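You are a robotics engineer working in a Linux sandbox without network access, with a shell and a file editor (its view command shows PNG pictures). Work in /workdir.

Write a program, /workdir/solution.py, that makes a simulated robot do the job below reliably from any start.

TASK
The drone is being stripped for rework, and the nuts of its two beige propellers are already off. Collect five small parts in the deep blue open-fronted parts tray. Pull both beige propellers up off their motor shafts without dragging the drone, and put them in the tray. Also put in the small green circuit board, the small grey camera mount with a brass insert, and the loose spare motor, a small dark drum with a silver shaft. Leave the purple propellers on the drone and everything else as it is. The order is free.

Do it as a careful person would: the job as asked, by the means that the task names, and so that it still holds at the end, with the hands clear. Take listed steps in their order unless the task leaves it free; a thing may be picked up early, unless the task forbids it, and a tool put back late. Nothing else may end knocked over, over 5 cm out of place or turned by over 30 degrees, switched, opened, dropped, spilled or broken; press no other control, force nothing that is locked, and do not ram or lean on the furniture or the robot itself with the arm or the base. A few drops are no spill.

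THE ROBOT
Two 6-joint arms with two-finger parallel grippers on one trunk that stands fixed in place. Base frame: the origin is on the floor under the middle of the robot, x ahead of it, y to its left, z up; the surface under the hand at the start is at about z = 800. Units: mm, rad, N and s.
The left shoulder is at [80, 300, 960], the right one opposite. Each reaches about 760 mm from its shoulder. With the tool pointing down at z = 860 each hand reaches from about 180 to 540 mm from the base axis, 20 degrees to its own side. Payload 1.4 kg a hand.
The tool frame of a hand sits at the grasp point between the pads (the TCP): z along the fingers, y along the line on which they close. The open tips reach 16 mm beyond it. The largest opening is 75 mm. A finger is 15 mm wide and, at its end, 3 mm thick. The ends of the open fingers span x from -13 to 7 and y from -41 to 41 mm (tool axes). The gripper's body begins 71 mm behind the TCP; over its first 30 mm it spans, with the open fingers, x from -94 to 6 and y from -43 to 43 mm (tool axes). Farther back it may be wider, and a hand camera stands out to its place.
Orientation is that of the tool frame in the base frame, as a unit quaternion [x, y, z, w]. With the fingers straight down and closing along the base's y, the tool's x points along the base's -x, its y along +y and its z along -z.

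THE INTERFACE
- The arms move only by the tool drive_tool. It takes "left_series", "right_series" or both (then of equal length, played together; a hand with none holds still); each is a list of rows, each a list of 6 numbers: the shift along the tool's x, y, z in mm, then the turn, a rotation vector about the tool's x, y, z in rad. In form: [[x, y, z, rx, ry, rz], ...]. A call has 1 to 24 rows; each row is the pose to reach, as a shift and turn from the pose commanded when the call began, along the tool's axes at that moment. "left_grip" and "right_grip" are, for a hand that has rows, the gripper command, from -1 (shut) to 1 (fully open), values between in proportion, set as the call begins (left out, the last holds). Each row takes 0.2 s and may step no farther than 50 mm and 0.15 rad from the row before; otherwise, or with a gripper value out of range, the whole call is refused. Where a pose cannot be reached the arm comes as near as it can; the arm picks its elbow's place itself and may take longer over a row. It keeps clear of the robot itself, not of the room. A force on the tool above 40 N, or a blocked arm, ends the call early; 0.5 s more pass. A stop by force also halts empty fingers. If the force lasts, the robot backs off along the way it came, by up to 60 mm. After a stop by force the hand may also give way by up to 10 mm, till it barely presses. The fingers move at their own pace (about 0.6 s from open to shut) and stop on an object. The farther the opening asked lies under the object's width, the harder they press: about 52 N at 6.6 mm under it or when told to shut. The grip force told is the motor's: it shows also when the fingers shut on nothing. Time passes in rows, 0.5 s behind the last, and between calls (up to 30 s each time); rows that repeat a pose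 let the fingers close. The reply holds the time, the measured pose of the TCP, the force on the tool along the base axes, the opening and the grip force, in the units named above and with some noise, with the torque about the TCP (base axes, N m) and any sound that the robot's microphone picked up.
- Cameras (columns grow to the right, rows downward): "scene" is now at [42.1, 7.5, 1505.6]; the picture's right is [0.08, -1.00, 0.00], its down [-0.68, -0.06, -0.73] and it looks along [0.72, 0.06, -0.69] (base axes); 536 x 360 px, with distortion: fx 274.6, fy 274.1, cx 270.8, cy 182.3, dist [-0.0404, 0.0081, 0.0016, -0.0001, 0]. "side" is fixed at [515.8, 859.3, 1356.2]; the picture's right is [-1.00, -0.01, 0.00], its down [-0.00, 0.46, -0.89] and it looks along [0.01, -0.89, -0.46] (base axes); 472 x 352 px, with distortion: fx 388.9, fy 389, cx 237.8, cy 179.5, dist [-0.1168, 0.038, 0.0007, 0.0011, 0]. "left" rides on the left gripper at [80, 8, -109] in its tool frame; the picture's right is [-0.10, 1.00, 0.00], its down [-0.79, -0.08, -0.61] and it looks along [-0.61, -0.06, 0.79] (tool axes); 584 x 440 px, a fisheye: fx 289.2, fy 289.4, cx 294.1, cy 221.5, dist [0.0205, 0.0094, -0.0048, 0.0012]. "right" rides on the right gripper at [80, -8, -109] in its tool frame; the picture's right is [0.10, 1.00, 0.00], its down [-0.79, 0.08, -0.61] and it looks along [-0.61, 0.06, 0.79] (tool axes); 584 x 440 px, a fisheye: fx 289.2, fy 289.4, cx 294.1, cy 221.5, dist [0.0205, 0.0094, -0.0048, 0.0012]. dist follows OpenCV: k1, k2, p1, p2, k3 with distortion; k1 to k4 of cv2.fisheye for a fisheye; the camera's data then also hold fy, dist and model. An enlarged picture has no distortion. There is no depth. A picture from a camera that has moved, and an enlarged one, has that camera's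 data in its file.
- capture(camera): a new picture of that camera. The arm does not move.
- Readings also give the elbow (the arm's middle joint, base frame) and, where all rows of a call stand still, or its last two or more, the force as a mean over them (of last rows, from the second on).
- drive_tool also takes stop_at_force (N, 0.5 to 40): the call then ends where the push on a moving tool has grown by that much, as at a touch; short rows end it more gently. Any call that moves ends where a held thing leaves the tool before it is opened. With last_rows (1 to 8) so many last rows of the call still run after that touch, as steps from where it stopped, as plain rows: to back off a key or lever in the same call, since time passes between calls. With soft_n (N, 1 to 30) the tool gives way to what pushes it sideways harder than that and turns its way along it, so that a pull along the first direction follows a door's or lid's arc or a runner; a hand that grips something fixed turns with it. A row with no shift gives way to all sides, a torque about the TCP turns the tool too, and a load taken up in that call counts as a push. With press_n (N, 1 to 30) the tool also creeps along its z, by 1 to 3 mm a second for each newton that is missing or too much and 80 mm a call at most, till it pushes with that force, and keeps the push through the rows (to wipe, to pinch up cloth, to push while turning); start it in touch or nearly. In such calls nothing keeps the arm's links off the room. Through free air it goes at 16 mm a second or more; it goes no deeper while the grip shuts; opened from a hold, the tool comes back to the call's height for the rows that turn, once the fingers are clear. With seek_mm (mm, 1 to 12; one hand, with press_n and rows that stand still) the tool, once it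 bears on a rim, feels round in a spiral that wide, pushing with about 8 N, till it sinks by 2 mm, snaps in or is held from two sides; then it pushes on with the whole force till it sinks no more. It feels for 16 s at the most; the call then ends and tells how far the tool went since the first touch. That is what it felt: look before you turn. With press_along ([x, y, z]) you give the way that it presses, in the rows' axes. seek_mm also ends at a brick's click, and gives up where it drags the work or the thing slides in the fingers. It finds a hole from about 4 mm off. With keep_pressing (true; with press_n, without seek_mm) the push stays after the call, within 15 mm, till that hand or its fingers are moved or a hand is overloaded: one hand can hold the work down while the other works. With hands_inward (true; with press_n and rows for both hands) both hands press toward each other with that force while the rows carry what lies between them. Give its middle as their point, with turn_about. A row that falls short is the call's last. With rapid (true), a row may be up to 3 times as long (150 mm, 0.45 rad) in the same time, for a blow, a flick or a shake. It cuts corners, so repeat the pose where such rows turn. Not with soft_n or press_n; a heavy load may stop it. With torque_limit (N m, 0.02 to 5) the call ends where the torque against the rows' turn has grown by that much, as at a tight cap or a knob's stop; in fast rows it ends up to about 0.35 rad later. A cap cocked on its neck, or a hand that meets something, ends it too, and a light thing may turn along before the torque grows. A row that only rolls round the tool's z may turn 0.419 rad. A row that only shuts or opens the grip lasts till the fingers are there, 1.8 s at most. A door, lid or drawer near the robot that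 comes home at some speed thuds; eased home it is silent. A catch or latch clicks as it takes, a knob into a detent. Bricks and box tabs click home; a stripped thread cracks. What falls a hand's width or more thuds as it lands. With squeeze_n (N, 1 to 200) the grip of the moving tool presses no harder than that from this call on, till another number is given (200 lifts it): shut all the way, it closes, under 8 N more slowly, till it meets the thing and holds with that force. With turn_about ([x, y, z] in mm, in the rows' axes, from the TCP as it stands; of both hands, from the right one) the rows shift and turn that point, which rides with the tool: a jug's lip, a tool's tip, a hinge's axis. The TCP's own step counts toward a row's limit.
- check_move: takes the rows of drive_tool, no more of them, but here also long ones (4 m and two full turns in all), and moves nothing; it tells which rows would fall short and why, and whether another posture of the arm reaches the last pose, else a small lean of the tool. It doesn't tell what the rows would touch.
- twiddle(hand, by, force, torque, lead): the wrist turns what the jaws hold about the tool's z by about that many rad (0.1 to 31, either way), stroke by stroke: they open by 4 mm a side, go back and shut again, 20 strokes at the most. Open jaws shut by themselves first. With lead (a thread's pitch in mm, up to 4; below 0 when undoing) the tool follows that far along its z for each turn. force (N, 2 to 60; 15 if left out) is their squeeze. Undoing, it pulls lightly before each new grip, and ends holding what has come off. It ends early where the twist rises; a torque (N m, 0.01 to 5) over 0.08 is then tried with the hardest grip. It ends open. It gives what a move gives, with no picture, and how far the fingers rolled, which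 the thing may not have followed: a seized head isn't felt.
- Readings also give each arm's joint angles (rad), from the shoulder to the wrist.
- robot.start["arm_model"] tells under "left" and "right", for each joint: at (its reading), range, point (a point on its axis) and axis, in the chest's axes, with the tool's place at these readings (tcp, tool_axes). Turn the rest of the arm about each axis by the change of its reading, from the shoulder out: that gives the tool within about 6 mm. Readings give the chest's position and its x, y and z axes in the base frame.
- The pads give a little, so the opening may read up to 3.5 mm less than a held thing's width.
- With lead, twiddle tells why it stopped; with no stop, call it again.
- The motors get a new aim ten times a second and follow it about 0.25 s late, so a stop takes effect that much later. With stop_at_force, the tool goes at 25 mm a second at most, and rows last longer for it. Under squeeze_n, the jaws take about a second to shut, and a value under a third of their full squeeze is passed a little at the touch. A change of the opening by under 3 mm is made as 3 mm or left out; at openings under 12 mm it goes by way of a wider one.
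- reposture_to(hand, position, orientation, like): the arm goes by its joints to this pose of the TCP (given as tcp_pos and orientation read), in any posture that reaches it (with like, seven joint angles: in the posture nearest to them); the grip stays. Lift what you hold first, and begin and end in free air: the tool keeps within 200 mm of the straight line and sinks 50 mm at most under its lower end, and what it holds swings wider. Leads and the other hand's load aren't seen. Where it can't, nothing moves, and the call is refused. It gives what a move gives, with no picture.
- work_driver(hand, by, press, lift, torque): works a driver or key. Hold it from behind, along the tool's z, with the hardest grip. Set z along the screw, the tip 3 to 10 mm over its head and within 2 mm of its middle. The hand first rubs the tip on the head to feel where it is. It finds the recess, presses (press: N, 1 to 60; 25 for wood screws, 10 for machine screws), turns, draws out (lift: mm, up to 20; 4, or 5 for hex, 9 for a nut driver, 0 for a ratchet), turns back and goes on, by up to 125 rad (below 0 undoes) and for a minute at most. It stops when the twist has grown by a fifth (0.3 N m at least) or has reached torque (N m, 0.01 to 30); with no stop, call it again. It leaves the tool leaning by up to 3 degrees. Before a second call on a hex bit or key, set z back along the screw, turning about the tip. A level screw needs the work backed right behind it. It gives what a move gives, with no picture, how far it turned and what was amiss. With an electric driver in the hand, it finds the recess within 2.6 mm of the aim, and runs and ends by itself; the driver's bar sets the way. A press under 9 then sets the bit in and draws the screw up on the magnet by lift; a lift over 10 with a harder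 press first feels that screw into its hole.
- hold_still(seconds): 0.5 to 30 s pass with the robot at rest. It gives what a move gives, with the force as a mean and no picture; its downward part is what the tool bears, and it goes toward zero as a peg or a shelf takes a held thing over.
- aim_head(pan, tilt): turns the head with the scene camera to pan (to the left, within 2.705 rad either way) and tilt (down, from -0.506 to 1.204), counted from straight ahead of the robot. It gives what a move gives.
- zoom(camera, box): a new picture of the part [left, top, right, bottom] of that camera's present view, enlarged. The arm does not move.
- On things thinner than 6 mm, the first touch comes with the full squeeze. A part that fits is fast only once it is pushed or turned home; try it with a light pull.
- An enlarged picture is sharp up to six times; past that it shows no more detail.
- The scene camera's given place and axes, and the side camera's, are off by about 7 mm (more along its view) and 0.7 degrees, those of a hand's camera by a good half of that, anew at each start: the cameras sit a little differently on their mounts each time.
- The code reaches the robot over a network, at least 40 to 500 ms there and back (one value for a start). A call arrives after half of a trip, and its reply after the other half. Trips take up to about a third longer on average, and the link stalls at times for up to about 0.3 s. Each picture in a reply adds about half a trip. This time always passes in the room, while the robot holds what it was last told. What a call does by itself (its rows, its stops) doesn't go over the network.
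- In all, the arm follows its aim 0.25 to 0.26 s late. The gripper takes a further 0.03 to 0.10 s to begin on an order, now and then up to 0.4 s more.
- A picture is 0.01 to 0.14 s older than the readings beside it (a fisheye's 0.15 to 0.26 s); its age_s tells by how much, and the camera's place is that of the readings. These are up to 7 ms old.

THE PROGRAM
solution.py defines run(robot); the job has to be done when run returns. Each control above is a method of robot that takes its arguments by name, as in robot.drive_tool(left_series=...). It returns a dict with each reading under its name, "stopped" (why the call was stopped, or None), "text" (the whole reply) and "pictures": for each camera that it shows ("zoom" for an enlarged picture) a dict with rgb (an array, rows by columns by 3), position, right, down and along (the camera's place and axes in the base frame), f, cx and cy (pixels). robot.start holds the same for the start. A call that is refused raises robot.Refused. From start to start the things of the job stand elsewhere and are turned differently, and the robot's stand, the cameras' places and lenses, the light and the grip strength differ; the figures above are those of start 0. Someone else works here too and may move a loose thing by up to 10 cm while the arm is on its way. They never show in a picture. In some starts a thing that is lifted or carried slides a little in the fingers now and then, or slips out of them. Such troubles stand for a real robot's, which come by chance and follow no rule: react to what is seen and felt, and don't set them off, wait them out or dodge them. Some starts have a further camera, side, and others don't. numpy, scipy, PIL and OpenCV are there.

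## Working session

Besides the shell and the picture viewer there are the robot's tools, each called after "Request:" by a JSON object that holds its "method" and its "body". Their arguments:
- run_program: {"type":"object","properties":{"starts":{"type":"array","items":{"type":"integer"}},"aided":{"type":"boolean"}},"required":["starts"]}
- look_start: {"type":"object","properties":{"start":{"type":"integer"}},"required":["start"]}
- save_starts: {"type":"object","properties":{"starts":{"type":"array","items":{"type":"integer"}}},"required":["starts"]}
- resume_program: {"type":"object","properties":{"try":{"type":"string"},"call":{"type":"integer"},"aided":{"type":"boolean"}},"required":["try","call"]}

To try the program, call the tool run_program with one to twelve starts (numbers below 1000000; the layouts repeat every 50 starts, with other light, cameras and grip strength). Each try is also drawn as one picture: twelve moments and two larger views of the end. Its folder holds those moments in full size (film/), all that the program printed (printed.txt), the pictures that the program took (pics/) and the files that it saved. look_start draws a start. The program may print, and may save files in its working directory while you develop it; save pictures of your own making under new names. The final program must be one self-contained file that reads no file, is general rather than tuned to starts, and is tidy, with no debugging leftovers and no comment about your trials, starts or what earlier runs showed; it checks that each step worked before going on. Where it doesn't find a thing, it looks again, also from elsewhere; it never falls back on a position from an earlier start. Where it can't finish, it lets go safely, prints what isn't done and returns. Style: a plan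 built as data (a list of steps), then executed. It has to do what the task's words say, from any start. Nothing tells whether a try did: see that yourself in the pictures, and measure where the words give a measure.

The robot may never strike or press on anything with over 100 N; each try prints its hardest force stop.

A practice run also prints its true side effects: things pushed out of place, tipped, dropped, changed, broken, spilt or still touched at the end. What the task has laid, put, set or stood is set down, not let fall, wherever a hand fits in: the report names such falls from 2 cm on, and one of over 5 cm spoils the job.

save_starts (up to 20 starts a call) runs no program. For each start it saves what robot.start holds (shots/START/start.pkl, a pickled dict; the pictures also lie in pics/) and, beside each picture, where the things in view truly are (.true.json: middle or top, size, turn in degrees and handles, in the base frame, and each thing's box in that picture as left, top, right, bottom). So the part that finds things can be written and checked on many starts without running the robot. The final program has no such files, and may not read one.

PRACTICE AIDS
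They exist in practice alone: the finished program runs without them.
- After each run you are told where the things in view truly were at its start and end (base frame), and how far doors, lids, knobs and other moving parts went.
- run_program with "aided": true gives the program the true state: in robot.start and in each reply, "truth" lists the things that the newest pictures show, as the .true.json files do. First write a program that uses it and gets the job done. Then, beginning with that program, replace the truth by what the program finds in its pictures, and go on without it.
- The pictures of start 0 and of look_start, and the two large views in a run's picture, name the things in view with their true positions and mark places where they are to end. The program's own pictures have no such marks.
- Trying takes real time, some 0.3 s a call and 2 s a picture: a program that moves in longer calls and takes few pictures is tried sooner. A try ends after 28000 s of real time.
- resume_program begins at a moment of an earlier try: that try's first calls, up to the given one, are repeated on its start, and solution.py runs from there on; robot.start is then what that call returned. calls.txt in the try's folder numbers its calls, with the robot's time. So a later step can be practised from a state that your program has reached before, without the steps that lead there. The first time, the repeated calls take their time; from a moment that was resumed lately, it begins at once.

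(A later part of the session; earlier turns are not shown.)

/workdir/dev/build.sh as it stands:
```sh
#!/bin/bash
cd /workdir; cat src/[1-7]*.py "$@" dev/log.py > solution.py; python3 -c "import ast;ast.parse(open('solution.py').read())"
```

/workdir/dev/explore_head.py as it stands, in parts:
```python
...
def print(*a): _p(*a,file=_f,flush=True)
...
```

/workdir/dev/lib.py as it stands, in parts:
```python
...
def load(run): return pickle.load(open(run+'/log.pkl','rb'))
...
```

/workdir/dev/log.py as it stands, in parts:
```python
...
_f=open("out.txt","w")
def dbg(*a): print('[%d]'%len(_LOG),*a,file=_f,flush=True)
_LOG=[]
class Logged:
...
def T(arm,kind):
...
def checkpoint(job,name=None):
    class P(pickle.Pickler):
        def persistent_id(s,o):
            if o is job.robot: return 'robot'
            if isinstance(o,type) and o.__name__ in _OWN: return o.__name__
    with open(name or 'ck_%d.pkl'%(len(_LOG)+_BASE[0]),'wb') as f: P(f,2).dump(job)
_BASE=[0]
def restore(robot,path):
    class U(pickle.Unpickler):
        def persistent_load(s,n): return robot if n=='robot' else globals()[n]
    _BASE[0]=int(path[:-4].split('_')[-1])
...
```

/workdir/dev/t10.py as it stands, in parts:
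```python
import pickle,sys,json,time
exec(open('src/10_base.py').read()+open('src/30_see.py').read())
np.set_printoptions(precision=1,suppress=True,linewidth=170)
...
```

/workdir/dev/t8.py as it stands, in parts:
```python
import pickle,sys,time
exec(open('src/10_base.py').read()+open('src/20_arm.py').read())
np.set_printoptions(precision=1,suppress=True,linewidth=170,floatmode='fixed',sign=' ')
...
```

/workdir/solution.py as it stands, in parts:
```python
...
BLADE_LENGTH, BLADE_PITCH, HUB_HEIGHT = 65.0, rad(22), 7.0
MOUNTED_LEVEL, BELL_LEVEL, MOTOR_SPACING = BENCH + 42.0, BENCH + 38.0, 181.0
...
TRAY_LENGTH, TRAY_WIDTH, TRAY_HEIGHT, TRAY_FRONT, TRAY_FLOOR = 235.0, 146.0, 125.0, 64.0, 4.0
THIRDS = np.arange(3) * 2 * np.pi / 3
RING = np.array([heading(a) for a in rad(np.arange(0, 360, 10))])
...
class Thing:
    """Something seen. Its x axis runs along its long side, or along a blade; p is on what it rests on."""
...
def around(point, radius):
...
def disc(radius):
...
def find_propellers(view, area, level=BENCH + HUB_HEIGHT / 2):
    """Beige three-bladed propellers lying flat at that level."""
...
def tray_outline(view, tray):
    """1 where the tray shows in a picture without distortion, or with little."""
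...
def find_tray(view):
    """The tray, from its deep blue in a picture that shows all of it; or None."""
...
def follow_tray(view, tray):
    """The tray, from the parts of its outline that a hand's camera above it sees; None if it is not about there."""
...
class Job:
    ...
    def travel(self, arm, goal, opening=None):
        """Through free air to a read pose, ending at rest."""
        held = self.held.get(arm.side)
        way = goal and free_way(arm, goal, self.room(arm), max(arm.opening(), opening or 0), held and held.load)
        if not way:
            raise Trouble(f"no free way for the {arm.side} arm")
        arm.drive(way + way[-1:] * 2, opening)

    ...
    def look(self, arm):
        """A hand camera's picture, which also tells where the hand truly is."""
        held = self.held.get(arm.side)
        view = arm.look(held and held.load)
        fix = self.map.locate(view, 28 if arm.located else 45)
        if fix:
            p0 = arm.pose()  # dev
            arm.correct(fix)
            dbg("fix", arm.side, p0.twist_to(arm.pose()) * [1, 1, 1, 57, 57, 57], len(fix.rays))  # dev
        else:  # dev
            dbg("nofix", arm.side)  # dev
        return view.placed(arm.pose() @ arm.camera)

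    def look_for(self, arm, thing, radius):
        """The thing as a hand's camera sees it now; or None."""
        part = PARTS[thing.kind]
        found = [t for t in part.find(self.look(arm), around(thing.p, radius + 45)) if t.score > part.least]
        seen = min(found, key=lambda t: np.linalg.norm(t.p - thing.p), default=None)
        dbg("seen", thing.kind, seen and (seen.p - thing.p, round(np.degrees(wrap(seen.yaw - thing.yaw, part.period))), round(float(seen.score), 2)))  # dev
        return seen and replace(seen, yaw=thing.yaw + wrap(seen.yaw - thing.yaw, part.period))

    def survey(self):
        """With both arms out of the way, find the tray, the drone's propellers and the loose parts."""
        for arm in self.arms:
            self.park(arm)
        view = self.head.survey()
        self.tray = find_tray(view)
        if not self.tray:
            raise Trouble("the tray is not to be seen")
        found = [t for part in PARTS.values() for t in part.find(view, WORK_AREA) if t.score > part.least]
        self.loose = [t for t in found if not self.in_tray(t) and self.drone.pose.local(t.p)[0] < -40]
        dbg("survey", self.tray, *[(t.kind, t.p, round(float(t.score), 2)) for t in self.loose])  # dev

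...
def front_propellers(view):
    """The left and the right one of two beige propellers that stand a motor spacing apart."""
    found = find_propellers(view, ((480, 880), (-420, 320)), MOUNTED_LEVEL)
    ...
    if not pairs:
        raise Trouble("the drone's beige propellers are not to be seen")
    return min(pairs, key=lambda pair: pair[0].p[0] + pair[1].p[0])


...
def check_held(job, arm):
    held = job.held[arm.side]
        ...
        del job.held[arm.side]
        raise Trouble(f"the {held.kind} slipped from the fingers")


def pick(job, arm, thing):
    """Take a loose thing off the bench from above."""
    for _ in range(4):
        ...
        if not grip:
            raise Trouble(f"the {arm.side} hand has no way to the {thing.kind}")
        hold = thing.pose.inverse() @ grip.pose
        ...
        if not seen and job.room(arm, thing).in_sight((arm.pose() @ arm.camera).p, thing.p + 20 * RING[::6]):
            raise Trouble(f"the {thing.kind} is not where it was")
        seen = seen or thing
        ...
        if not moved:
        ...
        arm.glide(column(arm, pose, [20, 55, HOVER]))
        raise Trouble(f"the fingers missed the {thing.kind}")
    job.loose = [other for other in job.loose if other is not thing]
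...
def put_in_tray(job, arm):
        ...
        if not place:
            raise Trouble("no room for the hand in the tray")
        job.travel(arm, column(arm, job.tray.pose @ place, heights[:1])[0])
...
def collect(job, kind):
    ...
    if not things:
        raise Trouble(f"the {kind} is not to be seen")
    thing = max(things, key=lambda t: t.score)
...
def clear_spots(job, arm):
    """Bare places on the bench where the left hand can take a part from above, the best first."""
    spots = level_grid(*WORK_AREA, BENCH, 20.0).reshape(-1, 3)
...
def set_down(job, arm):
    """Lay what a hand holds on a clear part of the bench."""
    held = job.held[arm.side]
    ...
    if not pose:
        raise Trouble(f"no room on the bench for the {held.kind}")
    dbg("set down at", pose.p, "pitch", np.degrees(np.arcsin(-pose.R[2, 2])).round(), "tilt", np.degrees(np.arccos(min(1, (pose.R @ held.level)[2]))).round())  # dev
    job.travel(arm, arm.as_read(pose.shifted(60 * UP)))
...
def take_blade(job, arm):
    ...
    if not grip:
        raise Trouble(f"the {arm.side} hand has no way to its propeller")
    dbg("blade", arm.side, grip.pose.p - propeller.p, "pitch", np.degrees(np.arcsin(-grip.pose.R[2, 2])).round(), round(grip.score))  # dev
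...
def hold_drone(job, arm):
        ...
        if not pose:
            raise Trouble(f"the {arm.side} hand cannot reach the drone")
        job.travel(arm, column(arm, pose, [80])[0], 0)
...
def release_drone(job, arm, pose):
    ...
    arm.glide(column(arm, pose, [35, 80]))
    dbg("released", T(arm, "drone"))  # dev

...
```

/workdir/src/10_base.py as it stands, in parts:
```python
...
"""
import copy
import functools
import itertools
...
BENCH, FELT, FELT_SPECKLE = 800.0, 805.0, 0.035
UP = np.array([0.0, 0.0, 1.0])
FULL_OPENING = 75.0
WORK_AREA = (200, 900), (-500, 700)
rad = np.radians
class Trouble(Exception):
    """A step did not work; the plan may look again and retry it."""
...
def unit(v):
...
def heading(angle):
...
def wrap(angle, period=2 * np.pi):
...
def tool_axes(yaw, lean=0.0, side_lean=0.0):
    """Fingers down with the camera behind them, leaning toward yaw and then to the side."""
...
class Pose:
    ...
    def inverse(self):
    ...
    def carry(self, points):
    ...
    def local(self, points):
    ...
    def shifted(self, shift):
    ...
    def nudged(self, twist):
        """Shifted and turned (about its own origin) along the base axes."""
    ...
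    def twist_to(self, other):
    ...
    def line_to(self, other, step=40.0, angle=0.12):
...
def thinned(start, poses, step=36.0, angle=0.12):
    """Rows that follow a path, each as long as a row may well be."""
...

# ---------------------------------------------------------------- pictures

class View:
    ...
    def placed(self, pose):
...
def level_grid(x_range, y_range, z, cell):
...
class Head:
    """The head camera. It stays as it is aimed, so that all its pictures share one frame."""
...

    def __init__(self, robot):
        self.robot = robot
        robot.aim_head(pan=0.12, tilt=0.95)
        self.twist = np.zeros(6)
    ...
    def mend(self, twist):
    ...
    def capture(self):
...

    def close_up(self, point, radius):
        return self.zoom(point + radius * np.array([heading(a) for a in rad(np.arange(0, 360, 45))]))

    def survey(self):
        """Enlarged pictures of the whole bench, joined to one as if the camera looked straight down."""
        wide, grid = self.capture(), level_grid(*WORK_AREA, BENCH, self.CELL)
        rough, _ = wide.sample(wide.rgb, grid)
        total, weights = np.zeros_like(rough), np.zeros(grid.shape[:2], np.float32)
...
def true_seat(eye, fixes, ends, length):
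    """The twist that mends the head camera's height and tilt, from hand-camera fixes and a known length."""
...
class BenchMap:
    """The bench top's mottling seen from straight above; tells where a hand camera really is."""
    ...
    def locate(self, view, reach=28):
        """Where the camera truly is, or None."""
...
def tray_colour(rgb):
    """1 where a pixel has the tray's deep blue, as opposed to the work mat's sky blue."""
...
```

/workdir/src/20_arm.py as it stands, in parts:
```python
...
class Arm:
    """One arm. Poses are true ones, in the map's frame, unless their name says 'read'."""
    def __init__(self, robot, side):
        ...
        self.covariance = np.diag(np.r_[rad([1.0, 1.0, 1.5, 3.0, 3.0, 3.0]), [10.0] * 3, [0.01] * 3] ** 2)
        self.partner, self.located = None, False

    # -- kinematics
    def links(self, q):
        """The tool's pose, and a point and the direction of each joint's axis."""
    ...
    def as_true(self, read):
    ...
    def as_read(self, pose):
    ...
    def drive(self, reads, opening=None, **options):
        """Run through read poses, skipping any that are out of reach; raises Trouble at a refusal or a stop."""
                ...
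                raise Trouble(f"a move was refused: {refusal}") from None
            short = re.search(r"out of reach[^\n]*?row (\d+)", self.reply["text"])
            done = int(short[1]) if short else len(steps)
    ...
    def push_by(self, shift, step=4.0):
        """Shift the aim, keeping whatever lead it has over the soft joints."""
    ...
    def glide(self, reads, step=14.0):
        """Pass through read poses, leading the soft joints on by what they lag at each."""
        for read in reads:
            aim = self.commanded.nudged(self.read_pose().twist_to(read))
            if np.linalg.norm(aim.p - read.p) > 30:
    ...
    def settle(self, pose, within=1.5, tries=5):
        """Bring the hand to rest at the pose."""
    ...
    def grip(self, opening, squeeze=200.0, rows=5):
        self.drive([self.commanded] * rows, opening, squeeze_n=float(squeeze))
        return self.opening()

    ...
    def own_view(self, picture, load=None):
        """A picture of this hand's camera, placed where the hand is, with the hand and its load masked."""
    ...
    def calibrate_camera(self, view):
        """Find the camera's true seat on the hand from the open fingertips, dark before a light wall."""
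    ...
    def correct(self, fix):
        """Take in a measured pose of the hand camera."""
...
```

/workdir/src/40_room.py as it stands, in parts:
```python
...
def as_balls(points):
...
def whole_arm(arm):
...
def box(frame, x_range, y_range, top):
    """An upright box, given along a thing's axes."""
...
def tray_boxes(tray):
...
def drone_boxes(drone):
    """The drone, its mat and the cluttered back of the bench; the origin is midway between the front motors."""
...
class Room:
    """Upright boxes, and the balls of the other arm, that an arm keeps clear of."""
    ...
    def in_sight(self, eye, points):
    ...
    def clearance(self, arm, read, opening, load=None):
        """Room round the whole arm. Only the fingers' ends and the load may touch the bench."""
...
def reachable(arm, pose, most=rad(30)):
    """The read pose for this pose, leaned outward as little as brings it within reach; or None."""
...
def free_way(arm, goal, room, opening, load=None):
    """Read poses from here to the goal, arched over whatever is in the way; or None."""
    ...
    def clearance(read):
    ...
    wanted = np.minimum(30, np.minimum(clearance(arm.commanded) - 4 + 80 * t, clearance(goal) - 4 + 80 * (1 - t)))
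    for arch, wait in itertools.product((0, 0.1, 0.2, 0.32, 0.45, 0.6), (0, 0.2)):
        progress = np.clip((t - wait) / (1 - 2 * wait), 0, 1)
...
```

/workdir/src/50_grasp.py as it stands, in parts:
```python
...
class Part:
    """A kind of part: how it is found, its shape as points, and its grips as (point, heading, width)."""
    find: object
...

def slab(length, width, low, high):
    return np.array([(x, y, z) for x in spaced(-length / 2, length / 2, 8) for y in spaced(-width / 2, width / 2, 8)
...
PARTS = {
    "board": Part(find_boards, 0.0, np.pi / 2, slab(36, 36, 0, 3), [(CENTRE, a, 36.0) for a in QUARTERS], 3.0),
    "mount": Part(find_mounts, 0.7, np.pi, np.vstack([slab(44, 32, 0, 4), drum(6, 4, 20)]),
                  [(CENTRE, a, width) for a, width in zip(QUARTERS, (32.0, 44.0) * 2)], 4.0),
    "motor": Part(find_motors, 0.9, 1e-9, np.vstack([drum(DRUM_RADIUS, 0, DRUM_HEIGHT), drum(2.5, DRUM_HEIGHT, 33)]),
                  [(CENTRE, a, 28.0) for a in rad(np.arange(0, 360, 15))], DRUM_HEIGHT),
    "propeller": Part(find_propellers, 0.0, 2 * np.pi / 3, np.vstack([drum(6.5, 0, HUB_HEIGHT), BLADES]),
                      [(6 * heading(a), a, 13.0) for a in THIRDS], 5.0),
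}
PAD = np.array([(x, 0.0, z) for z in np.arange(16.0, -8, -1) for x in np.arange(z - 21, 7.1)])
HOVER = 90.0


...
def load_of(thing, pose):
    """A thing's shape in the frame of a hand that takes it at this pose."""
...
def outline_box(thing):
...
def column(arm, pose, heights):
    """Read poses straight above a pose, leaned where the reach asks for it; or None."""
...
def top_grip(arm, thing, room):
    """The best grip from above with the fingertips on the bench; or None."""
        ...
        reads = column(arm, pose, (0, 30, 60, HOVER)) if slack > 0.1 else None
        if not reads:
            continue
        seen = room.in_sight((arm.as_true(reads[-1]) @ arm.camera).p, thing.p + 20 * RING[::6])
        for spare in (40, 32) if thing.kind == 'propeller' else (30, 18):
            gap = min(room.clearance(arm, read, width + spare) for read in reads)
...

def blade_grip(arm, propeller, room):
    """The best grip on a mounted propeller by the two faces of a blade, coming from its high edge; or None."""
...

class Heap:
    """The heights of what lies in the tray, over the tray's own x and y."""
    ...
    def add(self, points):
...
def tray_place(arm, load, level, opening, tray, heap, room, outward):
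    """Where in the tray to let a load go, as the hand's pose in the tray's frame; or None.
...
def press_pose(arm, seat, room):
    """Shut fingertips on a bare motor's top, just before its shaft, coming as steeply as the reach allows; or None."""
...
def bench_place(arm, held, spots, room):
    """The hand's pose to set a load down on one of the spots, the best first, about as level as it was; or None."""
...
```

View /workdir/runs/023_start2/film.png

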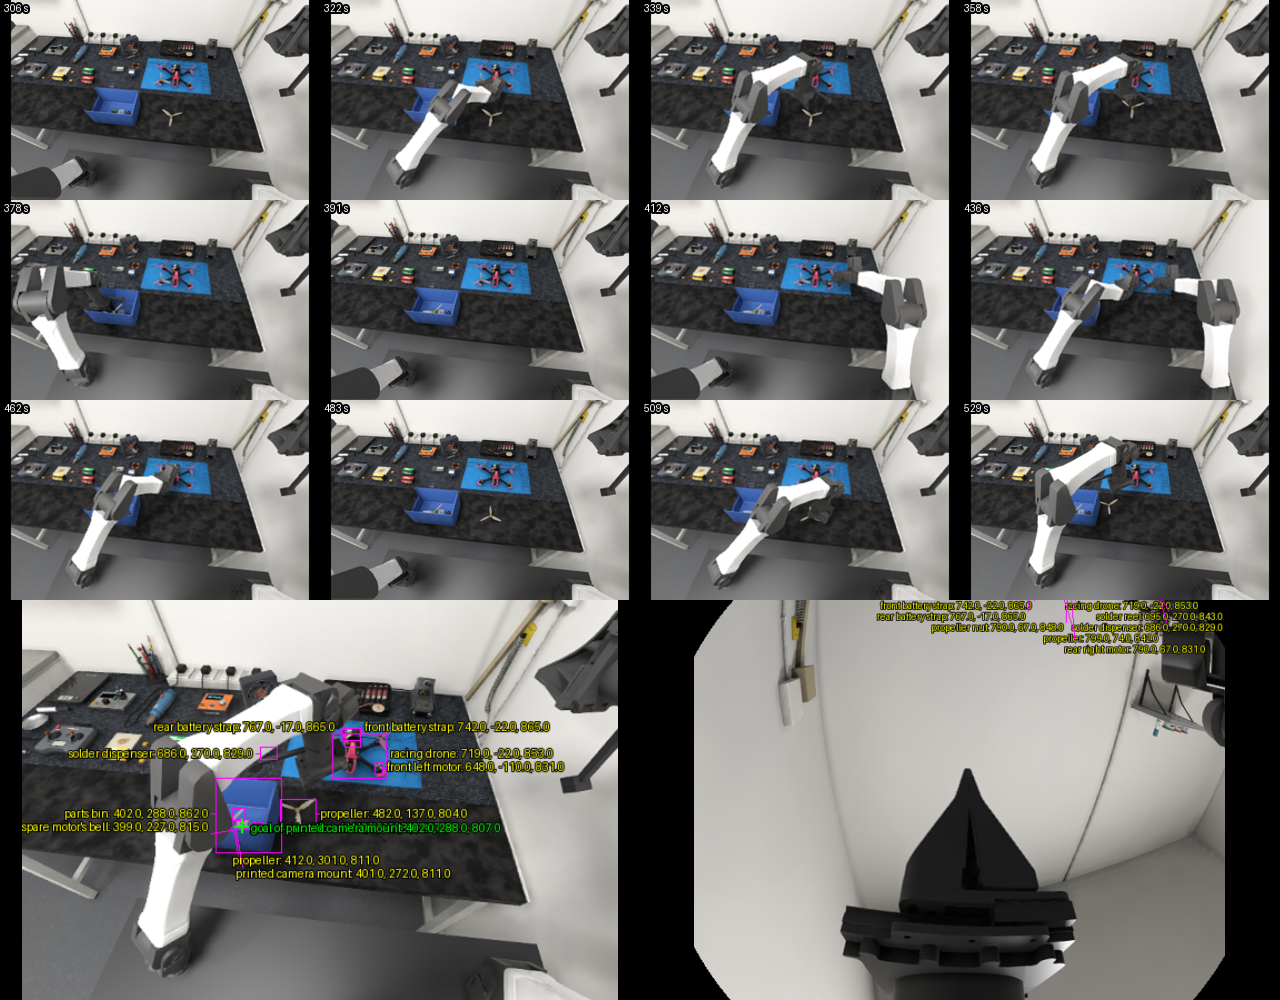

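```bash
cd /workdir && cp -r src src_v1 && python3 - <<'EOF'
def edit(p, pairs):
    s=open(p).read()
    for a,b in pairs:
        if isinstance(a,tuple):
            i=s.index(a[0]);j=s.index(a[1],i) if a[1] else len(s);s=s[:i]+b+s[j:]
        else:
            assert s.count(a)==1,(p,a,s.count(a));s=s.replace(a,b)
    open(p,'w').write(s)
open('/workdir/dev/edit.py','w').write('''def edit(p, pairs):
    p='/workdir/'+p
    s=open(p).read()
    for a,b in pairs:
        if isinstance(a,tuple):
            i=s.index(a[0]);j=s.index(a[1],i) if a[1] else len(s);s=s[:i]+b+s[j:]
        else:
            assert s.count(a)==1,(p,a,s.count(a));s=s.replace(a,b)
    open(p,'w').write(s)
''')
edit('src/10_base.py',[("import copy\n","import collections\nimport contextlib\nimport copy\n"),
 ("    def __init__(self, robot):\n        self.robot = robot\n        robot.aim_head(pan=0.12, tilt=0.95)","    def __init__(self, robot, pan, tilt):\n        self.robot = robot\n        robot.aim_head(pan=pan, tilt=tilt)"),
 (("    def close_up(","    def survey("),""),
])
edit('src/20_arm.py',[
 ("        self.partner, self.located = None, False\n","        self.partner, self.located, self.pops = None, False, 0\n"),
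 ("            short = re.search(","            self.pops += \"pop\" in str(self.reply.get(\"heard\"))\n            short = re.search("),
 ("        for read in reads:\n            aim =","        if not reads:\n            raise Trouble(f\"the {self.side} hand cannot reach that far\")\n        for read in reads:\n            aim ="),
 ("        self.drive([self.commanded] * rows, opening, squeeze_n=float(squeeze))\n","        with contextlib.suppress(Trouble):\n            self.drive([self.commanded] * rows, opening, squeeze_n=float(squeeze))\n"),
])
edit('src/40_room.py',[
 (("    for arch, wait in itertools.product((0, 0.1",None),'''    best, least = None, 15.0
    for arch, wait in itertools.product((0, 0.1, 0.2, 0.32, 0.45, 0.6), (0, 0.2)):
        progress = np.clip((t - wait) / (1 - 2 * wait), 0, 1)
        path = start + (end - start) * progress[:, None]
        path[:, 1] -= arch * np.minimum(1, 5 * np.minimum(t, 1 - t))
        reads = [arm.links(q)[0] for q in path]
        lack = (wanted - list(map(clearance, reads)))[1:].max()
        if lack < least:
            best, least = reads, lack
        if lack <= 0:
            break
    return best and thinned(arm.commanded, best)
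'''),
])
edit('src/50_grasp.py',[
 (('    """A kind of part:','def slab'),'''    """A kind of part: its finder and least score, its shape as points, and its grips as (point, heading, width)."""
    find: object
    least: float
    period: float
    shape: np.ndarray
    grips: list
    grip_height: float
    spares: tuple = (30, 18)
    squeeze: float = 30.0
    width_tolerance: float = 7.0
    aim_tolerance: float = 5.0


'''),
 ("[(6 * heading(a), a, 13.0) for a in THIRDS], 5.0),","[(6 * heading(a), a, 13.0) for a in THIRDS], 5.0,\n                      spares=(40, 32), squeeze=20.0, width_tolerance=2.6, aim_tolerance=2.5),"),
 ("for spare in (40, 32) if thing.kind == 'propeller' else (30, 18):","for spare in part.spares:"),
 ("HOVER = 90.0\n","HOVER, BLADE_OPENING, BLADE_APPROACH = 90.0, 20.0, 23.0\n"),
 (("def blade_grip(","class Heap"),'''def blade_grip(arm, propeller, room, drone):
    """The hand's pose to take a mounted propeller by the two faces of a blade, from its high edge; or None.

    Where room is short, the fingers may lie a little askew of the blade.
    """
    def cost(radius, askew, steeper, sweep):
        return 0.4 * (42 - radius) + 25 * abs(askew) + 40 * abs(steeper) + 6 * abs(sweep)

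    best, best_score = None, -np.inf
    options = itertools.product((42, 35), rad([0, -10 * arm.sign]), rad([0, -6, 6]), rad(np.arange(-37.5, 46, 7.5)))
    for radius, askew, steeper, sweep in sorted(options, key=lambda option: cost(*option)):
        if best_score > 20 - cost(radius, askew, steeper, sweep):
            break
        for angle, flip in itertools.product(propeller.yaw + THIRDS, (1, -1)):
            blade, pitch = heading(angle + askew), BLADE_PITCH + steeper
            chord = -heading(angle + askew + arm.sign * np.pi / 2) * np.cos(pitch) - UP * np.sin(pitch)
            y, z = flip * np.cross(chord, blade), np.cos(sweep) * chord - np.sin(sweep) * blade
            R = np.array([np.cross(y, z), y, z]).T
            pose = Pose(propeller.p + radius * heading(angle) + UP * (HUB_HEIGHT / 2 + 1.5) - R @ [-1, 0, 5], R)
            if arm.slack(pose) < -0.2:
                continue
            reads = [arm.as_read(pose.shifted(shift)) for shift in (0, -BLADE_APPROACH * z, 30 * UP, 40 * UP - BLADE_APPROACH * z)]
            slack = min(map(arm.slack, reads))
            if slack > 0.02 and min(drone.clearance(arm, read, BLADE_OPENING) for read in reads) > 0:
                gap = min(room.clearance(arm, read, BLADE_OPENING) for read in reads)
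                score = min(gap, 16) + 20 * min(slack, 0.2) - cost(radius, askew, steeper, sweep)
                if gap > -8 and score > best_score:
                    best, best_score = pose, score
    return best


'''),
])
EOF
cat > src/60_job.py <<'EOF'


# ---------------------------------------------------------------- what is known, and getting about

PARKED = {"left": [0.7, -0.4, 1.55, 0.5, 0.5, 0.0], "right": [0.0, -0.4, 1.55, 0.5, -0.25, 0.0]}
HEAD_AIMS = ((0.12, 0.95), (0.0, 0.88), (0.25, 1.0))
WANTED = {"motor": 1, "mount": 1, "board": 1, "propeller": 2}
EMPTY = 0.2


@dataclass
class Held:
    """A thing in a hand: its shape and its own up in the hand's frame, and its width between the fingers."""
    kind: str
    load: np.ndarray
    level: np.ndarray
    width: float
    by_blade: bool = False


class Job:
    def __init__(self, robot):
        self.robot = robot
        self.left, self.right = self.arms = Arm(robot, "left"), Arm(robot, "right")
        self.left.partner, self.right.partner = self.right, self.left
        self.first_views = [arm.own_view(robot.start["pictures"][arm.side]) for arm in self.arms]
        self.head = self.map = self.tray = self.drone = self.blue = None
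        self.mappings, self.tray_doubts = 0, 0
        self.mounted, self.loosened, self.resisted = {}, set(), set()
        self.loose, self.held, self.slipped = [], {}, {}
        self.heap, self.stowed = Heap(), collections.Counter()

    def room(self, arm, without=None, drone=True):
        boxes = [outline_box(thing) for thing in self.loose + list(self.mounted.values()) if thing is not without]
        boxes += (tray_boxes(self.tray) if self.tray else []) + (drone_boxes(self.drone) if self.drone and drone else [])
        return Room(boxes, whole_arm(arm.partner)[::2] + [0, 0, 0, 8])

    def seat(self, side):
        """Where the propeller on that side rests on its motor."""
        return self.drone.pose.carry([0, getattr(self, side).sign * MOTOR_SPACING / 2, 0])

    def in_tray(self, point, margin=0.0):
        return (abs(self.tray.pose.local(point)[:2]) < np.array([TRAY_LENGTH, TRAY_WIDTH]) / 2 + margin).all()

    def check_held(self, arm):
        held = self.held.get(arm.side)
        if held and arm.opening() < EMPTY:
            del self.held[arm.side]
            self.slipped[held.kind] = arm.pose().p
            raise Trouble(f"the {held.kind} slipped from the fingers")

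    # -- moving

    def travel(self, arm, goal, opening=None):
        """Through free air to a read pose, ending at rest."""
        held = self.held.get(arm.side)
        way = goal and free_way(arm, goal, self.room(arm), max(arm.opening(), opening or 0), held and held.load)
        if not way:
            raise Trouble(f"no free way for the {arm.side} arm")
        arm.drive(way + way[-1:] * 2, opening)
        self.check_held(arm)

    def rise(self, arm):
        """Straight up, to above the tray's rim."""
        pose = arm.pose()
        heights = np.arange(15, BENCH + TRAY_HEIGHT + 70 - pose.p[2], 15)
        reads = [read for read in (reachable(arm, pose.shifted(UP * height), rad(45)) for height in heights) if read]
        if reads:
            arm.drive(thinned(arm.commanded, reads))

    def park(self, arm):
        goal = arm.links(PARKED[arm.side])[0]
        if np.linalg.norm(arm.commanded.p - goal.p) > 15:
            self.travel(arm, goal)

    # -- looking

    def look(self, arm):
        """A hand camera's picture, which also tells where the hand truly is."""
        held = self.held.get(arm.side)
        view = arm.look(held and held.load)
        fix = self.map.locate(view, 28 if arm.located else 45)
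        if fix:
            p0 = arm.pose()  # dev
            arm.correct(fix)
            dbg("fix", arm.side, p0.twist_to(arm.pose()) * [1, 1, 1, 57, 57, 57], len(fix.rays))  # dev
        else:  # dev
            dbg("nofix", arm.side)  # dev
        return view.placed(arm.pose() @ arm.camera)

    def parts_in(self, view, area, kind):
        """Parts of a kind that lie on the bench before the drone."""
        part = PARTS[kind]
        return [thing for thing in part.find(view, area)
                if thing.score > part.least and not self.in_tray(thing.p) and self.drone.pose.local(thing.p)[0] < -40]

    def look_for(self, arm, thing):
        """The thing as a hand's camera sees it now; or None."""
        found = self.parts_in(self.look(arm), around(thing.p, 160), thing.kind)
        seen = min(found, key=lambda t: np.linalg.norm(t.p - thing.p), default=None)
        dbg("seen", thing.kind, seen and (seen.p - thing.p, round(np.degrees(wrap(seen.yaw - thing.yaw, PARTS[thing.kind].period))), round(float(seen.score), 2)))  # dev
        return seen and replace(seen, yaw=thing.yaw + wrap(seen.yaw - thing.yaw, PARTS[thing.kind].period))

    def survey(self):
        """With both arms out of the way, find the tray, the drone's propellers and the loose parts."""
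        for arm in self.arms:
            self.park(arm)
        self.take_stock(self.head.survey())

    def take_stock(self, view):
        tray = find_tray(view)
        if not tray:
            raise Trouble("the tray is not to be seen")
        self.tray, self.blue = tray, cv2.dilate(tray_colour(self.head.wide.rgb), disc(3)) > 0
        if self.loosened:
            self.mounted = {side: thing for side in ("left", "right")
                            for thing in find_propellers(view, around(self.seat(side), 70), MOUNTED_LEVEL)
                            if np.linalg.norm(thing.p - self.seat(side)) < 14}
        else:
            self.mounted = dict(zip(("left", "right"), front_propellers(view)))
            self.drone = drone_at(self.mounted["left"].p, self.mounted["right"].p)
        self.loose = [thing for kind in WANTED for thing in self.parts_in(view, WORK_AREA, kind)]
        outside = collections.Counter(thing.kind for thing in self.loose + list(self.mounted.values()))
        self.stowed &= collections.Counter(WANTED) - outside
        dbg("survey", self.tray.p, np.degrees(self.tray.yaw).round(), round(self.tray.score, 2), *[(t.kind, t.p, round(np.degrees(t.yaw)), round(float(t.score), 2)) for t in self.loose + list(self.mounted.values())])  # dev

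    def tray_moved(self):
        """Whether the head camera sees the tray's blue beside where the last survey had it."""
        view = self.head.capture()
        near = cv2.dilate(tray_outline(view, self.tray), disc(30)) > 0
        beside = (tray_colour(view.rgb) > 0) & near & ~self.blue
        dbg("blue beside", cv2.morphologyEx(beside.astype(np.uint8), cv2.MORPH_OPEN, disc(1)).sum())  # dev
        return cv2.morphologyEx(beside.astype(np.uint8), cv2.MORPH_OPEN, disc(1)).sum() > 70


def front_propellers(view):
    """The left and the right one of two beige propellers that stand a motor spacing apart."""
    found = find_propellers(view, ((480, 880), (-420, 320)), MOUNTED_LEVEL)
    pairs = [(a, b) for a, b in itertools.permutations(found, 2) if abs(a.p[1] - b.p[1] - MOTOR_SPACING) < 20
             and abs(np.linalg.norm(a.p - b.p) - MOTOR_SPACING) < 14]
    if not pairs:
        raise Trouble("the drone's beige propellers are not to be seen")
    return min(pairs, key=lambda pair: pair[0].p[0] + pair[1].p[0])


def drone_at(left, right):
    x, y, _ = left - right
    return Thing("drone", (left + right) / 2, np.arctan2(y, x) - np.pi / 2)


def get_bearings(job):
    """Raise the arms, seat the cameras, map the bench and find the things."""
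    for arm in job.arms:
        job.rise(arm)
        job.park(arm)
        ok = arm.calibrate_camera(arm.look())
        dbg("camera", ok, arm.camera.p)  # dev
    job.head = Head(job.robot, *HEAD_AIMS[job.mappings % len(HEAD_AIMS)])
    job.mappings += 1
    view = job.head.survey()
    rough = BenchMap(view)
    fixes = [fix for fix in (rough.locate(first, 40) for first in job.first_views) if fix]
    hubs = np.array([propeller.p + UP * HUB_HEIGHT / 2 for propeller in front_propellers(view)])
    job.head.mend(true_seat(view.pose, fixes, hubs, MOTOR_SPACING))
    view = view.placed(view.pose.nudged(job.head.twist))
    dbg("seat", len(fixes), job.head.twist * [1, 1, 1, 57, 57, 57])  # dev
    job.take_stock(view)
    job.map = BenchMap(view)


def recover(job):
    """Get both hands clear, keeping what they hold, and take a fresh look."""
    for arm in job.arms:
        with contextlib.suppress(Trouble):
            job.check_held(arm)
        job.rise(arm)
    if job.map:
        job.survey()


def search(job, kind):
    """Look along the bench with the hands' cameras, which see behind what hides a part from the head."""
    for y in (150, 330, 510, -50, -250):
        arm = job.left if y > 0 else job.right
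        job.park(arm.partner)
        spot = np.array([job.drone.p[0] - 280, y, BENCH + TRAY_HEIGHT + 50])
        with contextlib.suppress(Trouble):
            job.travel(arm, reachable(arm, Pose(spot, tool_axes(np.arctan2(*(spot - arm.root)[1::-1])))), FULL_OPENING)
            found = job.parts_in(job.look(arm), around(spot + [80, 0, 0], 240), kind)
            if found:
                job.loose += found
                return
EOF
cat > src/70_skills.py <<'EOF'


# ---------------------------------------------------------------- handling parts

def stays(thing, seen):
    """Take in a new sighting; tells whether it is close to the one before."""
    if seen is None:
        return True
    close = np.linalg.norm(seen.p - thing.p) < 10 and abs(seen.yaw - thing.yaw) < rad(10)
    thing.p, thing.yaw = seen.p, seen.yaw
    return close


def approach(job, arm, thing):
    """Bring the open hand close over a loose thing, following it if it is moved; gives the grip."""
    for _ in range(4):
        grip = top_grip(arm, thing, job.room(arm, thing))
        if not grip:
            raise Trouble(f"the {arm.side} hand has no way to the {thing.kind}")
        hold = thing.pose.inverse() @ grip.pose
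        dbg("grip", thing.kind, arm.side, "lean", round(np.degrees(np.arccos(-grip.pose.R[2, 2]))), grip.width, grip.opening, round(grip.score))  # dev
        job.travel(arm, reachable(arm, grip.pose.shifted(HOVER * UP)), grip.opening)
        seen = job.look_for(arm, thing)
        if not seen and job.room(arm, thing).in_sight((arm.pose() @ arm.camera).p, thing.p + 20 * RING[::6]):
            raise Trouble(f"the {thing.kind} is not where it was")
        if stays(thing, seen):
            pose = thing.pose @ hold
            arm.glide(column(arm, pose, [65, 42]))
            if stays(thing, job.look_for(arm, thing)):
                return replace(grip, pose=thing.pose @ hold)
            arm.glide(column(arm, pose, [HOVER]))
    raise Trouble(f"the {thing.kind} does not stay put")


def pick(job, arm, thing):
    """Take a loose thing off the bench from above."""
    part, grip = PARTS[thing.kind], approach(job, arm, thing)
    pose = aim = grip.pose
    arm.glide(column(arm, pose, [26]))
    for _ in range(3):
        arm.settle(aim.shifted(12 * UP), 0.7 * part.aim_tolerance, 4)
        arm.push_by(-20 * UP)
        miss = pose.local(arm.pose().p)
        dbg("down", miss, T(arm, thing.kind))  # dev
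        if np.hypot(miss[0], miss[1] / 2) < part.aim_tolerance:
            break
        arm.push_by(28 * UP, 7.0)
    else:
        raise Trouble(f"the fingers do not come down round the {thing.kind}")
    width = arm.grip(0, part.squeeze, 8)
    dbg("shut", width, pose.local(arm.pose().p), T(arm, thing.kind))  # dev
    if abs(width - grip.width) > part.width_tolerance:
        arm.grip(grip.opening)
        raise Trouble(f"the fingers missed the {thing.kind}")
    job.loose = [other for other in job.loose if other is not thing]
    job.held[arm.side] = Held(thing.kind, load_of(thing, pose), pose.R.T @ UP, width)
    job.slipped.pop(thing.kind, None)
    arm.glide(column(arm, pose, [25, 55, HOVER]))
    dbg("up", arm.opening(), T(arm, thing.kind))  # dev
    job.check_held(arm)


def put_in_tray(job, arm):
    held = job.held[arm.side]
    opening, heights = held.width + 14, np.array([TRAY_HEIGHT + 30, 120, 85, 50, 25, 10])
    tall = held.kind in ("motor", "mount")
    place = tray_place(arm, held.load, held.level, opening, job.tray, job.heap, job.room(arm),
                       lambda middle: tall * 0.06 * np.hypot(middle[:, 0] - 40, 1.5 * middle[:, 1]))
    if not place:
        raise Trouble("no room for the hand in the tray")
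    job.travel(arm, reachable(arm, (job.tray.pose @ place).shifted(heights[0] * UP)))
    tray = follow_tray(job.look(arm), job.tray)
    dbg("tray", tray and (tray.p - job.tray.p, np.degrees(tray.yaw - job.tray.yaw).round(1), round(tray.score, 3)), place.p)  # dev
    if (job.tray_moved() or not tray) and job.tray_doubts < 2:
        job.tray_doubts += 1
        raise Trouble("the tray does not seem to be where it was")
    job.tray_doubts = 0
    pose = (tray or job.tray).pose @ place
    arm.glide(column(arm, pose, [heights[0], *heights]))
    arm.glide(column(arm, pose, [-3]), 4.0)
    dbg("placed", pose.twist_to(arm.pose()) * [1, 1, 1, 57, 57, 57], arm.opening(), T(arm, held.kind))  # dev
    job.check_held(arm)
    arm.grip(opening)
    del job.held[arm.side]
    job.heap.add(place.carry(held.load[:, :3]))
    job.stowed[held.kind] += 1
    arm.glide(column(arm, pose, heights[-2::-1]))
    dbg("out", T(arm, held.kind))  # dev


def clear_spots(job, arm):
    """Bare places on the bench where the left hand can take a part from above, the best first."""
    spots = level_grid(*WORK_AREA, BENCH, 20.0).reshape(-1, 3)
    reach = np.linalg.norm((spots - job.left.root)[:, :2], axis=1)
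    ahead = job.drone.pose.local(spots)[:, 0]
    fit = (ahead > -300) & (ahead < -165) & (reach > 280) & (reach < 600) & (np.linalg.norm((spots - arm.root)[:, :2], axis=1) < 680)
    spots, reach = spots[fit], reach[fit]
    things = Room([outline_box(thing) for thing in job.loose] + [box(job.tray, (-118, 118), (-75, 75), BENCH + TRAY_HEIGHT)])
    gaps = things.gaps(as_balls(spots))
    score = np.minimum(gaps, 140) - np.maximum(reach - 480, 0) - 0.2 * abs(ahead[fit] + 230)
    return [spots[i] for i in np.argsort(-score) if gaps[i] > 80][:40]


def set_down(job, arm):
    """Lay what a hand holds on a clear part of the bench."""
    held = job.held[arm.side]
    job.park(arm.partner)
    pose = bench_place(arm, held, clear_spots(job, arm), job.room(arm))
    if not pose:
        raise Trouble(f"no room on the bench for the {held.kind}")
    dbg("set down at", pose.p, "pitch", np.degrees(np.arcsin(-pose.R[2, 2])).round(), "tilt", np.degrees(np.arccos(min(1, (pose.R @ held.level)[2]))).round())  # dev
    job.travel(arm, arm.as_read(pose.shifted(60 * UP)))
    job.look(arm)
    arm.glide(column(arm, pose, [35, 18, 8]))
    arm.glide(column(arm, pose, [0]), 4.0)
    dbg("laid", pose.twist_to(arm.pose()) * [1, 1, 1, 57, 57, 57], arm.opening(), T(arm, held.kind))  # dev
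    arm.grip(held.width + 12)
    del job.held[arm.side]
    back = pose.shifted(-32 * pose.R[:, 2])
    arm.glide([arm.as_read(back)], 6.0)
    dbg("back", T(arm, held.kind))  # dev
    arm.glide(column(arm, back, [50]))


def on_bench(job, kind):
    return max((thing for thing in job.loose if thing.kind == kind), key=lambda thing: thing.score, default=None)


def collect(job, kind):
    """Get one more part of this kind into the tray, which only the left hand reaches."""
    left = job.left
    for side, held in list(job.held.items()):
        if side == "right" or held.by_blade or held.kind != kind:
            set_down(job, getattr(job, side))
            job.survey()
    if "left" not in job.held:
        if kind == "propeller" and job.stowed[kind] + len(job.mounted) >= WANTED[kind]:
            raise Trouble("no propeller is off the drone")
        if not on_bench(job, kind):
            search(job, kind)
        thing = on_bench(job, kind)
        if not thing and kind in job.slipped and job.in_tray(job.slipped.pop(kind), 40):
            job.stowed[kind] += 1
            return
        if not thing:
            raise Trouble(f"the {kind} is not to be seen")
        arm = left if top_grip(left, thing, job.room(left, thing)) else job.right
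        job.park(arm.partner)
        pick(job, arm, thing)
    if "left" in job.held:
        put_in_tray(job, left)


# ---------------------------------------------------------------- pulling a propeller

@contextlib.contextmanager
def blade_taken(job, arm):
    """Grip the mounted propeller on this arm's side by a blade; afterwards let go, unless it has come off."""
    propeller = job.mounted[arm.side]
    pose = blade_grip(arm, propeller, job.room(arm, propeller, drone=False), Room(drone_boxes(job.drone)))
    if not pose:
        raise Trouble(f"the {arm.side} hand has no way to its propeller")
    dbg("blade", arm.side, pose.p - propeller.p, "pitch", np.degrees(np.arcsin(-pose.R[2, 2])).round(), "x", pose.R[:, 0], "gap", round(job.room(arm, propeller, False).clearance(arm, arm.as_read(pose), 20)))  # dev
    back = pose.shifted(-BLADE_APPROACH * pose.R[:, 2])
    job.travel(arm, reachable(arm, back.shifted(80 * UP)), BLADE_OPENING)
    job.look(arm)
    arm.glide(column(arm, back, [45, 20]))
    job.look(arm)
    arm.settle(back)
    easy, pops = None, arm.pops
    try:
        arm.glide([arm.as_read(step) for step in back.line_to(pose, 13, 1)], 5.0)
        dbg("at", pose.twist_to(arm.pose()) * [1, 1, 1, 57, 57, 57], T(arm, "propeller"), T(arm, "drone"))  # dev
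        width, easy = arm.grip(0, 60, 7), arm.commanded
        dbg("shut", width, pose.twist_to(arm.pose()) * [1, 1, 1, 57, 57, 57], T(arm, "propeller"), T(arm, "drone"))  # dev
        if not EMPTY < width < 5:
            raise Trouble(f"the {arm.side} fingers missed the blade")
        yield pose, lambda: arm.pops > pops or arm.side in job.loosened
    finally:
        if arm.pops > pops:
            job.loosened.add(arm.side)
        if arm.side not in job.held:
            arm.drive(arm.commanded.line_to(easy or arm.commanded, 4.0))
            arm.grip(BLADE_OPENING)
            arm.glide([arm.as_read(back)], 6.0)
            arm.glide(column(arm, back, [35, 80]))
            dbg("released", T(arm, "propeller"), T(arm, "drone"))  # dev


@contextlib.contextmanager
def motor_pressed(job, arm):
    """Press shut fingertips on the bare motor on this arm's side; afterwards lift them off."""
    pose = press_pose(arm, np.r_[job.seat(arm.side)[:2], BELL_LEVEL], job.room(arm))
    if not pose:
        raise Trouble(f"the {arm.side} hand cannot reach the drone")
    job.travel(arm, reachable(arm, pose.shifted(80 * UP)), 0)
    job.look(arm)
    arm.glide(column(arm, pose, [55, 35]))
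    job.look(arm)
    arm.glide(column(arm, pose, [20]))
    arm.settle(pose.shifted(8 * UP))
    easy = arm.commanded
    try:
        arm.push_by(-12 * UP)
        yield
    finally:
        arm.drive(arm.commanded.line_to(easy, 4.0))
        arm.glide(column(arm, pose, [35, 80]))
        dbg("released", T(arm, "drone"))  # dev


def work_off(job, arm, is_loose):
    """Lift the gripped propeller clear of its shaft, rocking it while it is tight."""
    start = arm.pose()
    rock = rad(1.0) * unit(np.cross(start.R[:, 2], -UP))
    for count in range(24):
        rise = arm.pose().p[2] - start.p[2]
        if arm.opening() < EMPTY:
            raise Trouble("the blade slipped from the fingers")
        if rise > 28:
            return
        if not is_loose() and (count > 14 or rise > 12 and arm.side not in job.resisted):
            break
        step = 0.3 * arm.pose().twist_to(start)
        step[2] = 4.0
        if not is_loose():
            step[3:] = rock * (count < 10)
        arm.drive(arm.commanded.line_to(reachable(arm, arm.as_true(arm.commanded.nudged(step))) or arm.commanded, 2.5))
        dbg("lift", start.twist_to(arm.pose()) * [1, 1, 1, 57, 57, 57], arm.opening(), T(arm, "propeller"), T(arm, "drone"))  # dev
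    job.resisted.add(arm.side)
    raise Trouble(f"the {arm.side} propeller does not come off")


def pull(job, side):
    """Pull a propeller up off its shaft while the other hand holds the drone down."""
    arm, other = getattr(job, side), getattr(job, side).partner
    for busy in list(job.held):
        set_down(job, getattr(job, busy))
    job.survey()
    if side not in job.mounted:
        raise Trouble(f"the {side} propeller is not to be seen")
    with (blade_taken if other.side in job.mounted else motor_pressed)(job, other):
        other.push_by(-16 * UP)
        dbg("holding", other.reply[other.side + "_force"], T(other, "drone"))  # dev
        with blade_taken(job, arm) as (pose, is_loose):
            work_off(job, arm, is_loose)
            job.loosened.add(side)
            job.held[side] = Held("propeller", load_of(job.mounted.pop(side), pose), pose.R.T @ UP, arm.opening(), True)
            arm.glide(column(arm, pose, [60]))
    job.check_held(arm)
EOF
cat > src/80_plan.py <<'EOF'


# ---------------------------------------------------------------- the plan

@dataclass
class Step:
    name: str
    act: object
    done: object
    vital: bool = False


def make_plan(job):
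    def stow(name, kind, count=1):
        return Step(f"put {name} in the tray", lambda: collect(job, kind), lambda: job.stowed[kind] >= count)

    def take_off(side):
        return Step(f"pull the {side} beige propeller off", lambda: pull(job, side),
                    lambda: side in job.loosened and side not in job.mounted)

    return [
        Step("find the tray and the drone", lambda: get_bearings(job), lambda: job.map is not None, vital=True),
        stow("the spare motor", "motor"),
        stow("the camera mount", "mount"),
        stow("the circuit board", "board"),
        take_off("right"),
        stow("the first propeller", "propeller", 1),
        take_off("left"),
        stow("the second propeller", "propeller", 2),
    ]


def carry_out(job, step, tries=5):
    """Act till the step is done; after any trouble get clear and look again."""
    for _ in range(tries):
        if step.done():
            break
        dbg("STEP", step.name, job.left.reply["clock"])  # dev
        checkpoint(job)  # dev
        try:
            step.act()
        except Trouble as trouble:
            print(f"{step.name}: {trouble}")
            dbg("TROUBLE", trouble)  # dev
            with contextlib.suppress(Trouble):
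                recover(job)
    return step.done()


def finish(job):
    """Lay down whatever is still held, and get both hands clear."""
    for arm in job.arms:
        with contextlib.suppress(Trouble):
            if arm.side in job.held:
                set_down(job, arm)
        with contextlib.suppress(Trouble):
            job.rise(arm)
            job.park(arm)


def run(robot):
    job = Job(robot)
    job = resumed(job)  # dev
    plan = make_plan(job)
    for _ in range(3):
        for step in plan:
            if not carry_out(job, step) and step.vital:
                break
        with contextlib.suppress(Trouble):
            recover(job)
        if all(step.done() for step in plan):
            break
    finish(job)
    undone = [step.name for step in plan if not step.done()]
    print("Not done: " + "; ".join(undone) if undone else "All five parts are in the tray.")
EOF
python3 - <<'EOF'
exec(open('/workdir/dev/edit.py').read())
edit('src/10_base.py',[("        wide, grid = self.capture(), level_grid(*WORK_AREA, BENCH, self.CELL)\n","        wide = self.wide = self.capture()\n        grid = level_grid(*WORK_AREA, BENCH, self.CELL)\n")])
edit('dev/log.py',[("_BASE=[0]\n","_BASE=[0]\nRESUME=None\ndef resumed(job): return restore(job.robot,RESUME) if RESUME else job\n"),
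 ("        def persistent_id(s,o):\n","        def persistent_id(s,o):\n            if o is getattr(job,'first_views',0): return 'None_'\n"),
 ("return robot if n=='robot' else globals()[n]","return robot if n=='robot' else None if n=='None_' else globals()[n]"),
 ("    with open(name or 'ck_%d.pkl'%(len(_LOG)+_BASE[0]),'wb') as f: P(f,2).dump(job)","    if job.map:\n        with open(name or 'ck_%d.pkl'%(len(_LOG)+_BASE[0]),'wb') as f: P(f,2).dump(job)"),
 ("def dbg(*a): print('[%d]'%len(_LOG),","def dbg(*a): print('[%d]'%(len(_LOG)+_BASE[0]),"),
])
open('/workdir/dev/build.sh','w').write('''#!/bin/bash
# build.sh [checkpoint [extra.py]]
cd /workdir; cat src/[1-8]*.py $2 dev/log.py > solution.py
[ -n "$1" ] && echo "RESUME='/workdir/$1'" >> solution.py
python3 -c "import ast;ast.parse(open('solution.py').read())"
''')
EOF
dev/build.sh; ls -la runs/023_start2/ck_202.pkl; df -h /workdir | tail -1; du -sh runs; python3 -m pyflakes solution.py 2>&1 | head
```

```text
-rw-r--r-- 1 agent agent 13693719 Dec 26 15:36 runs/023_start2/ck_202.pkl
/dev/vda        252G  2.6G   79G   4% /
999M	runs
python3.13: No module named pyflakes
```

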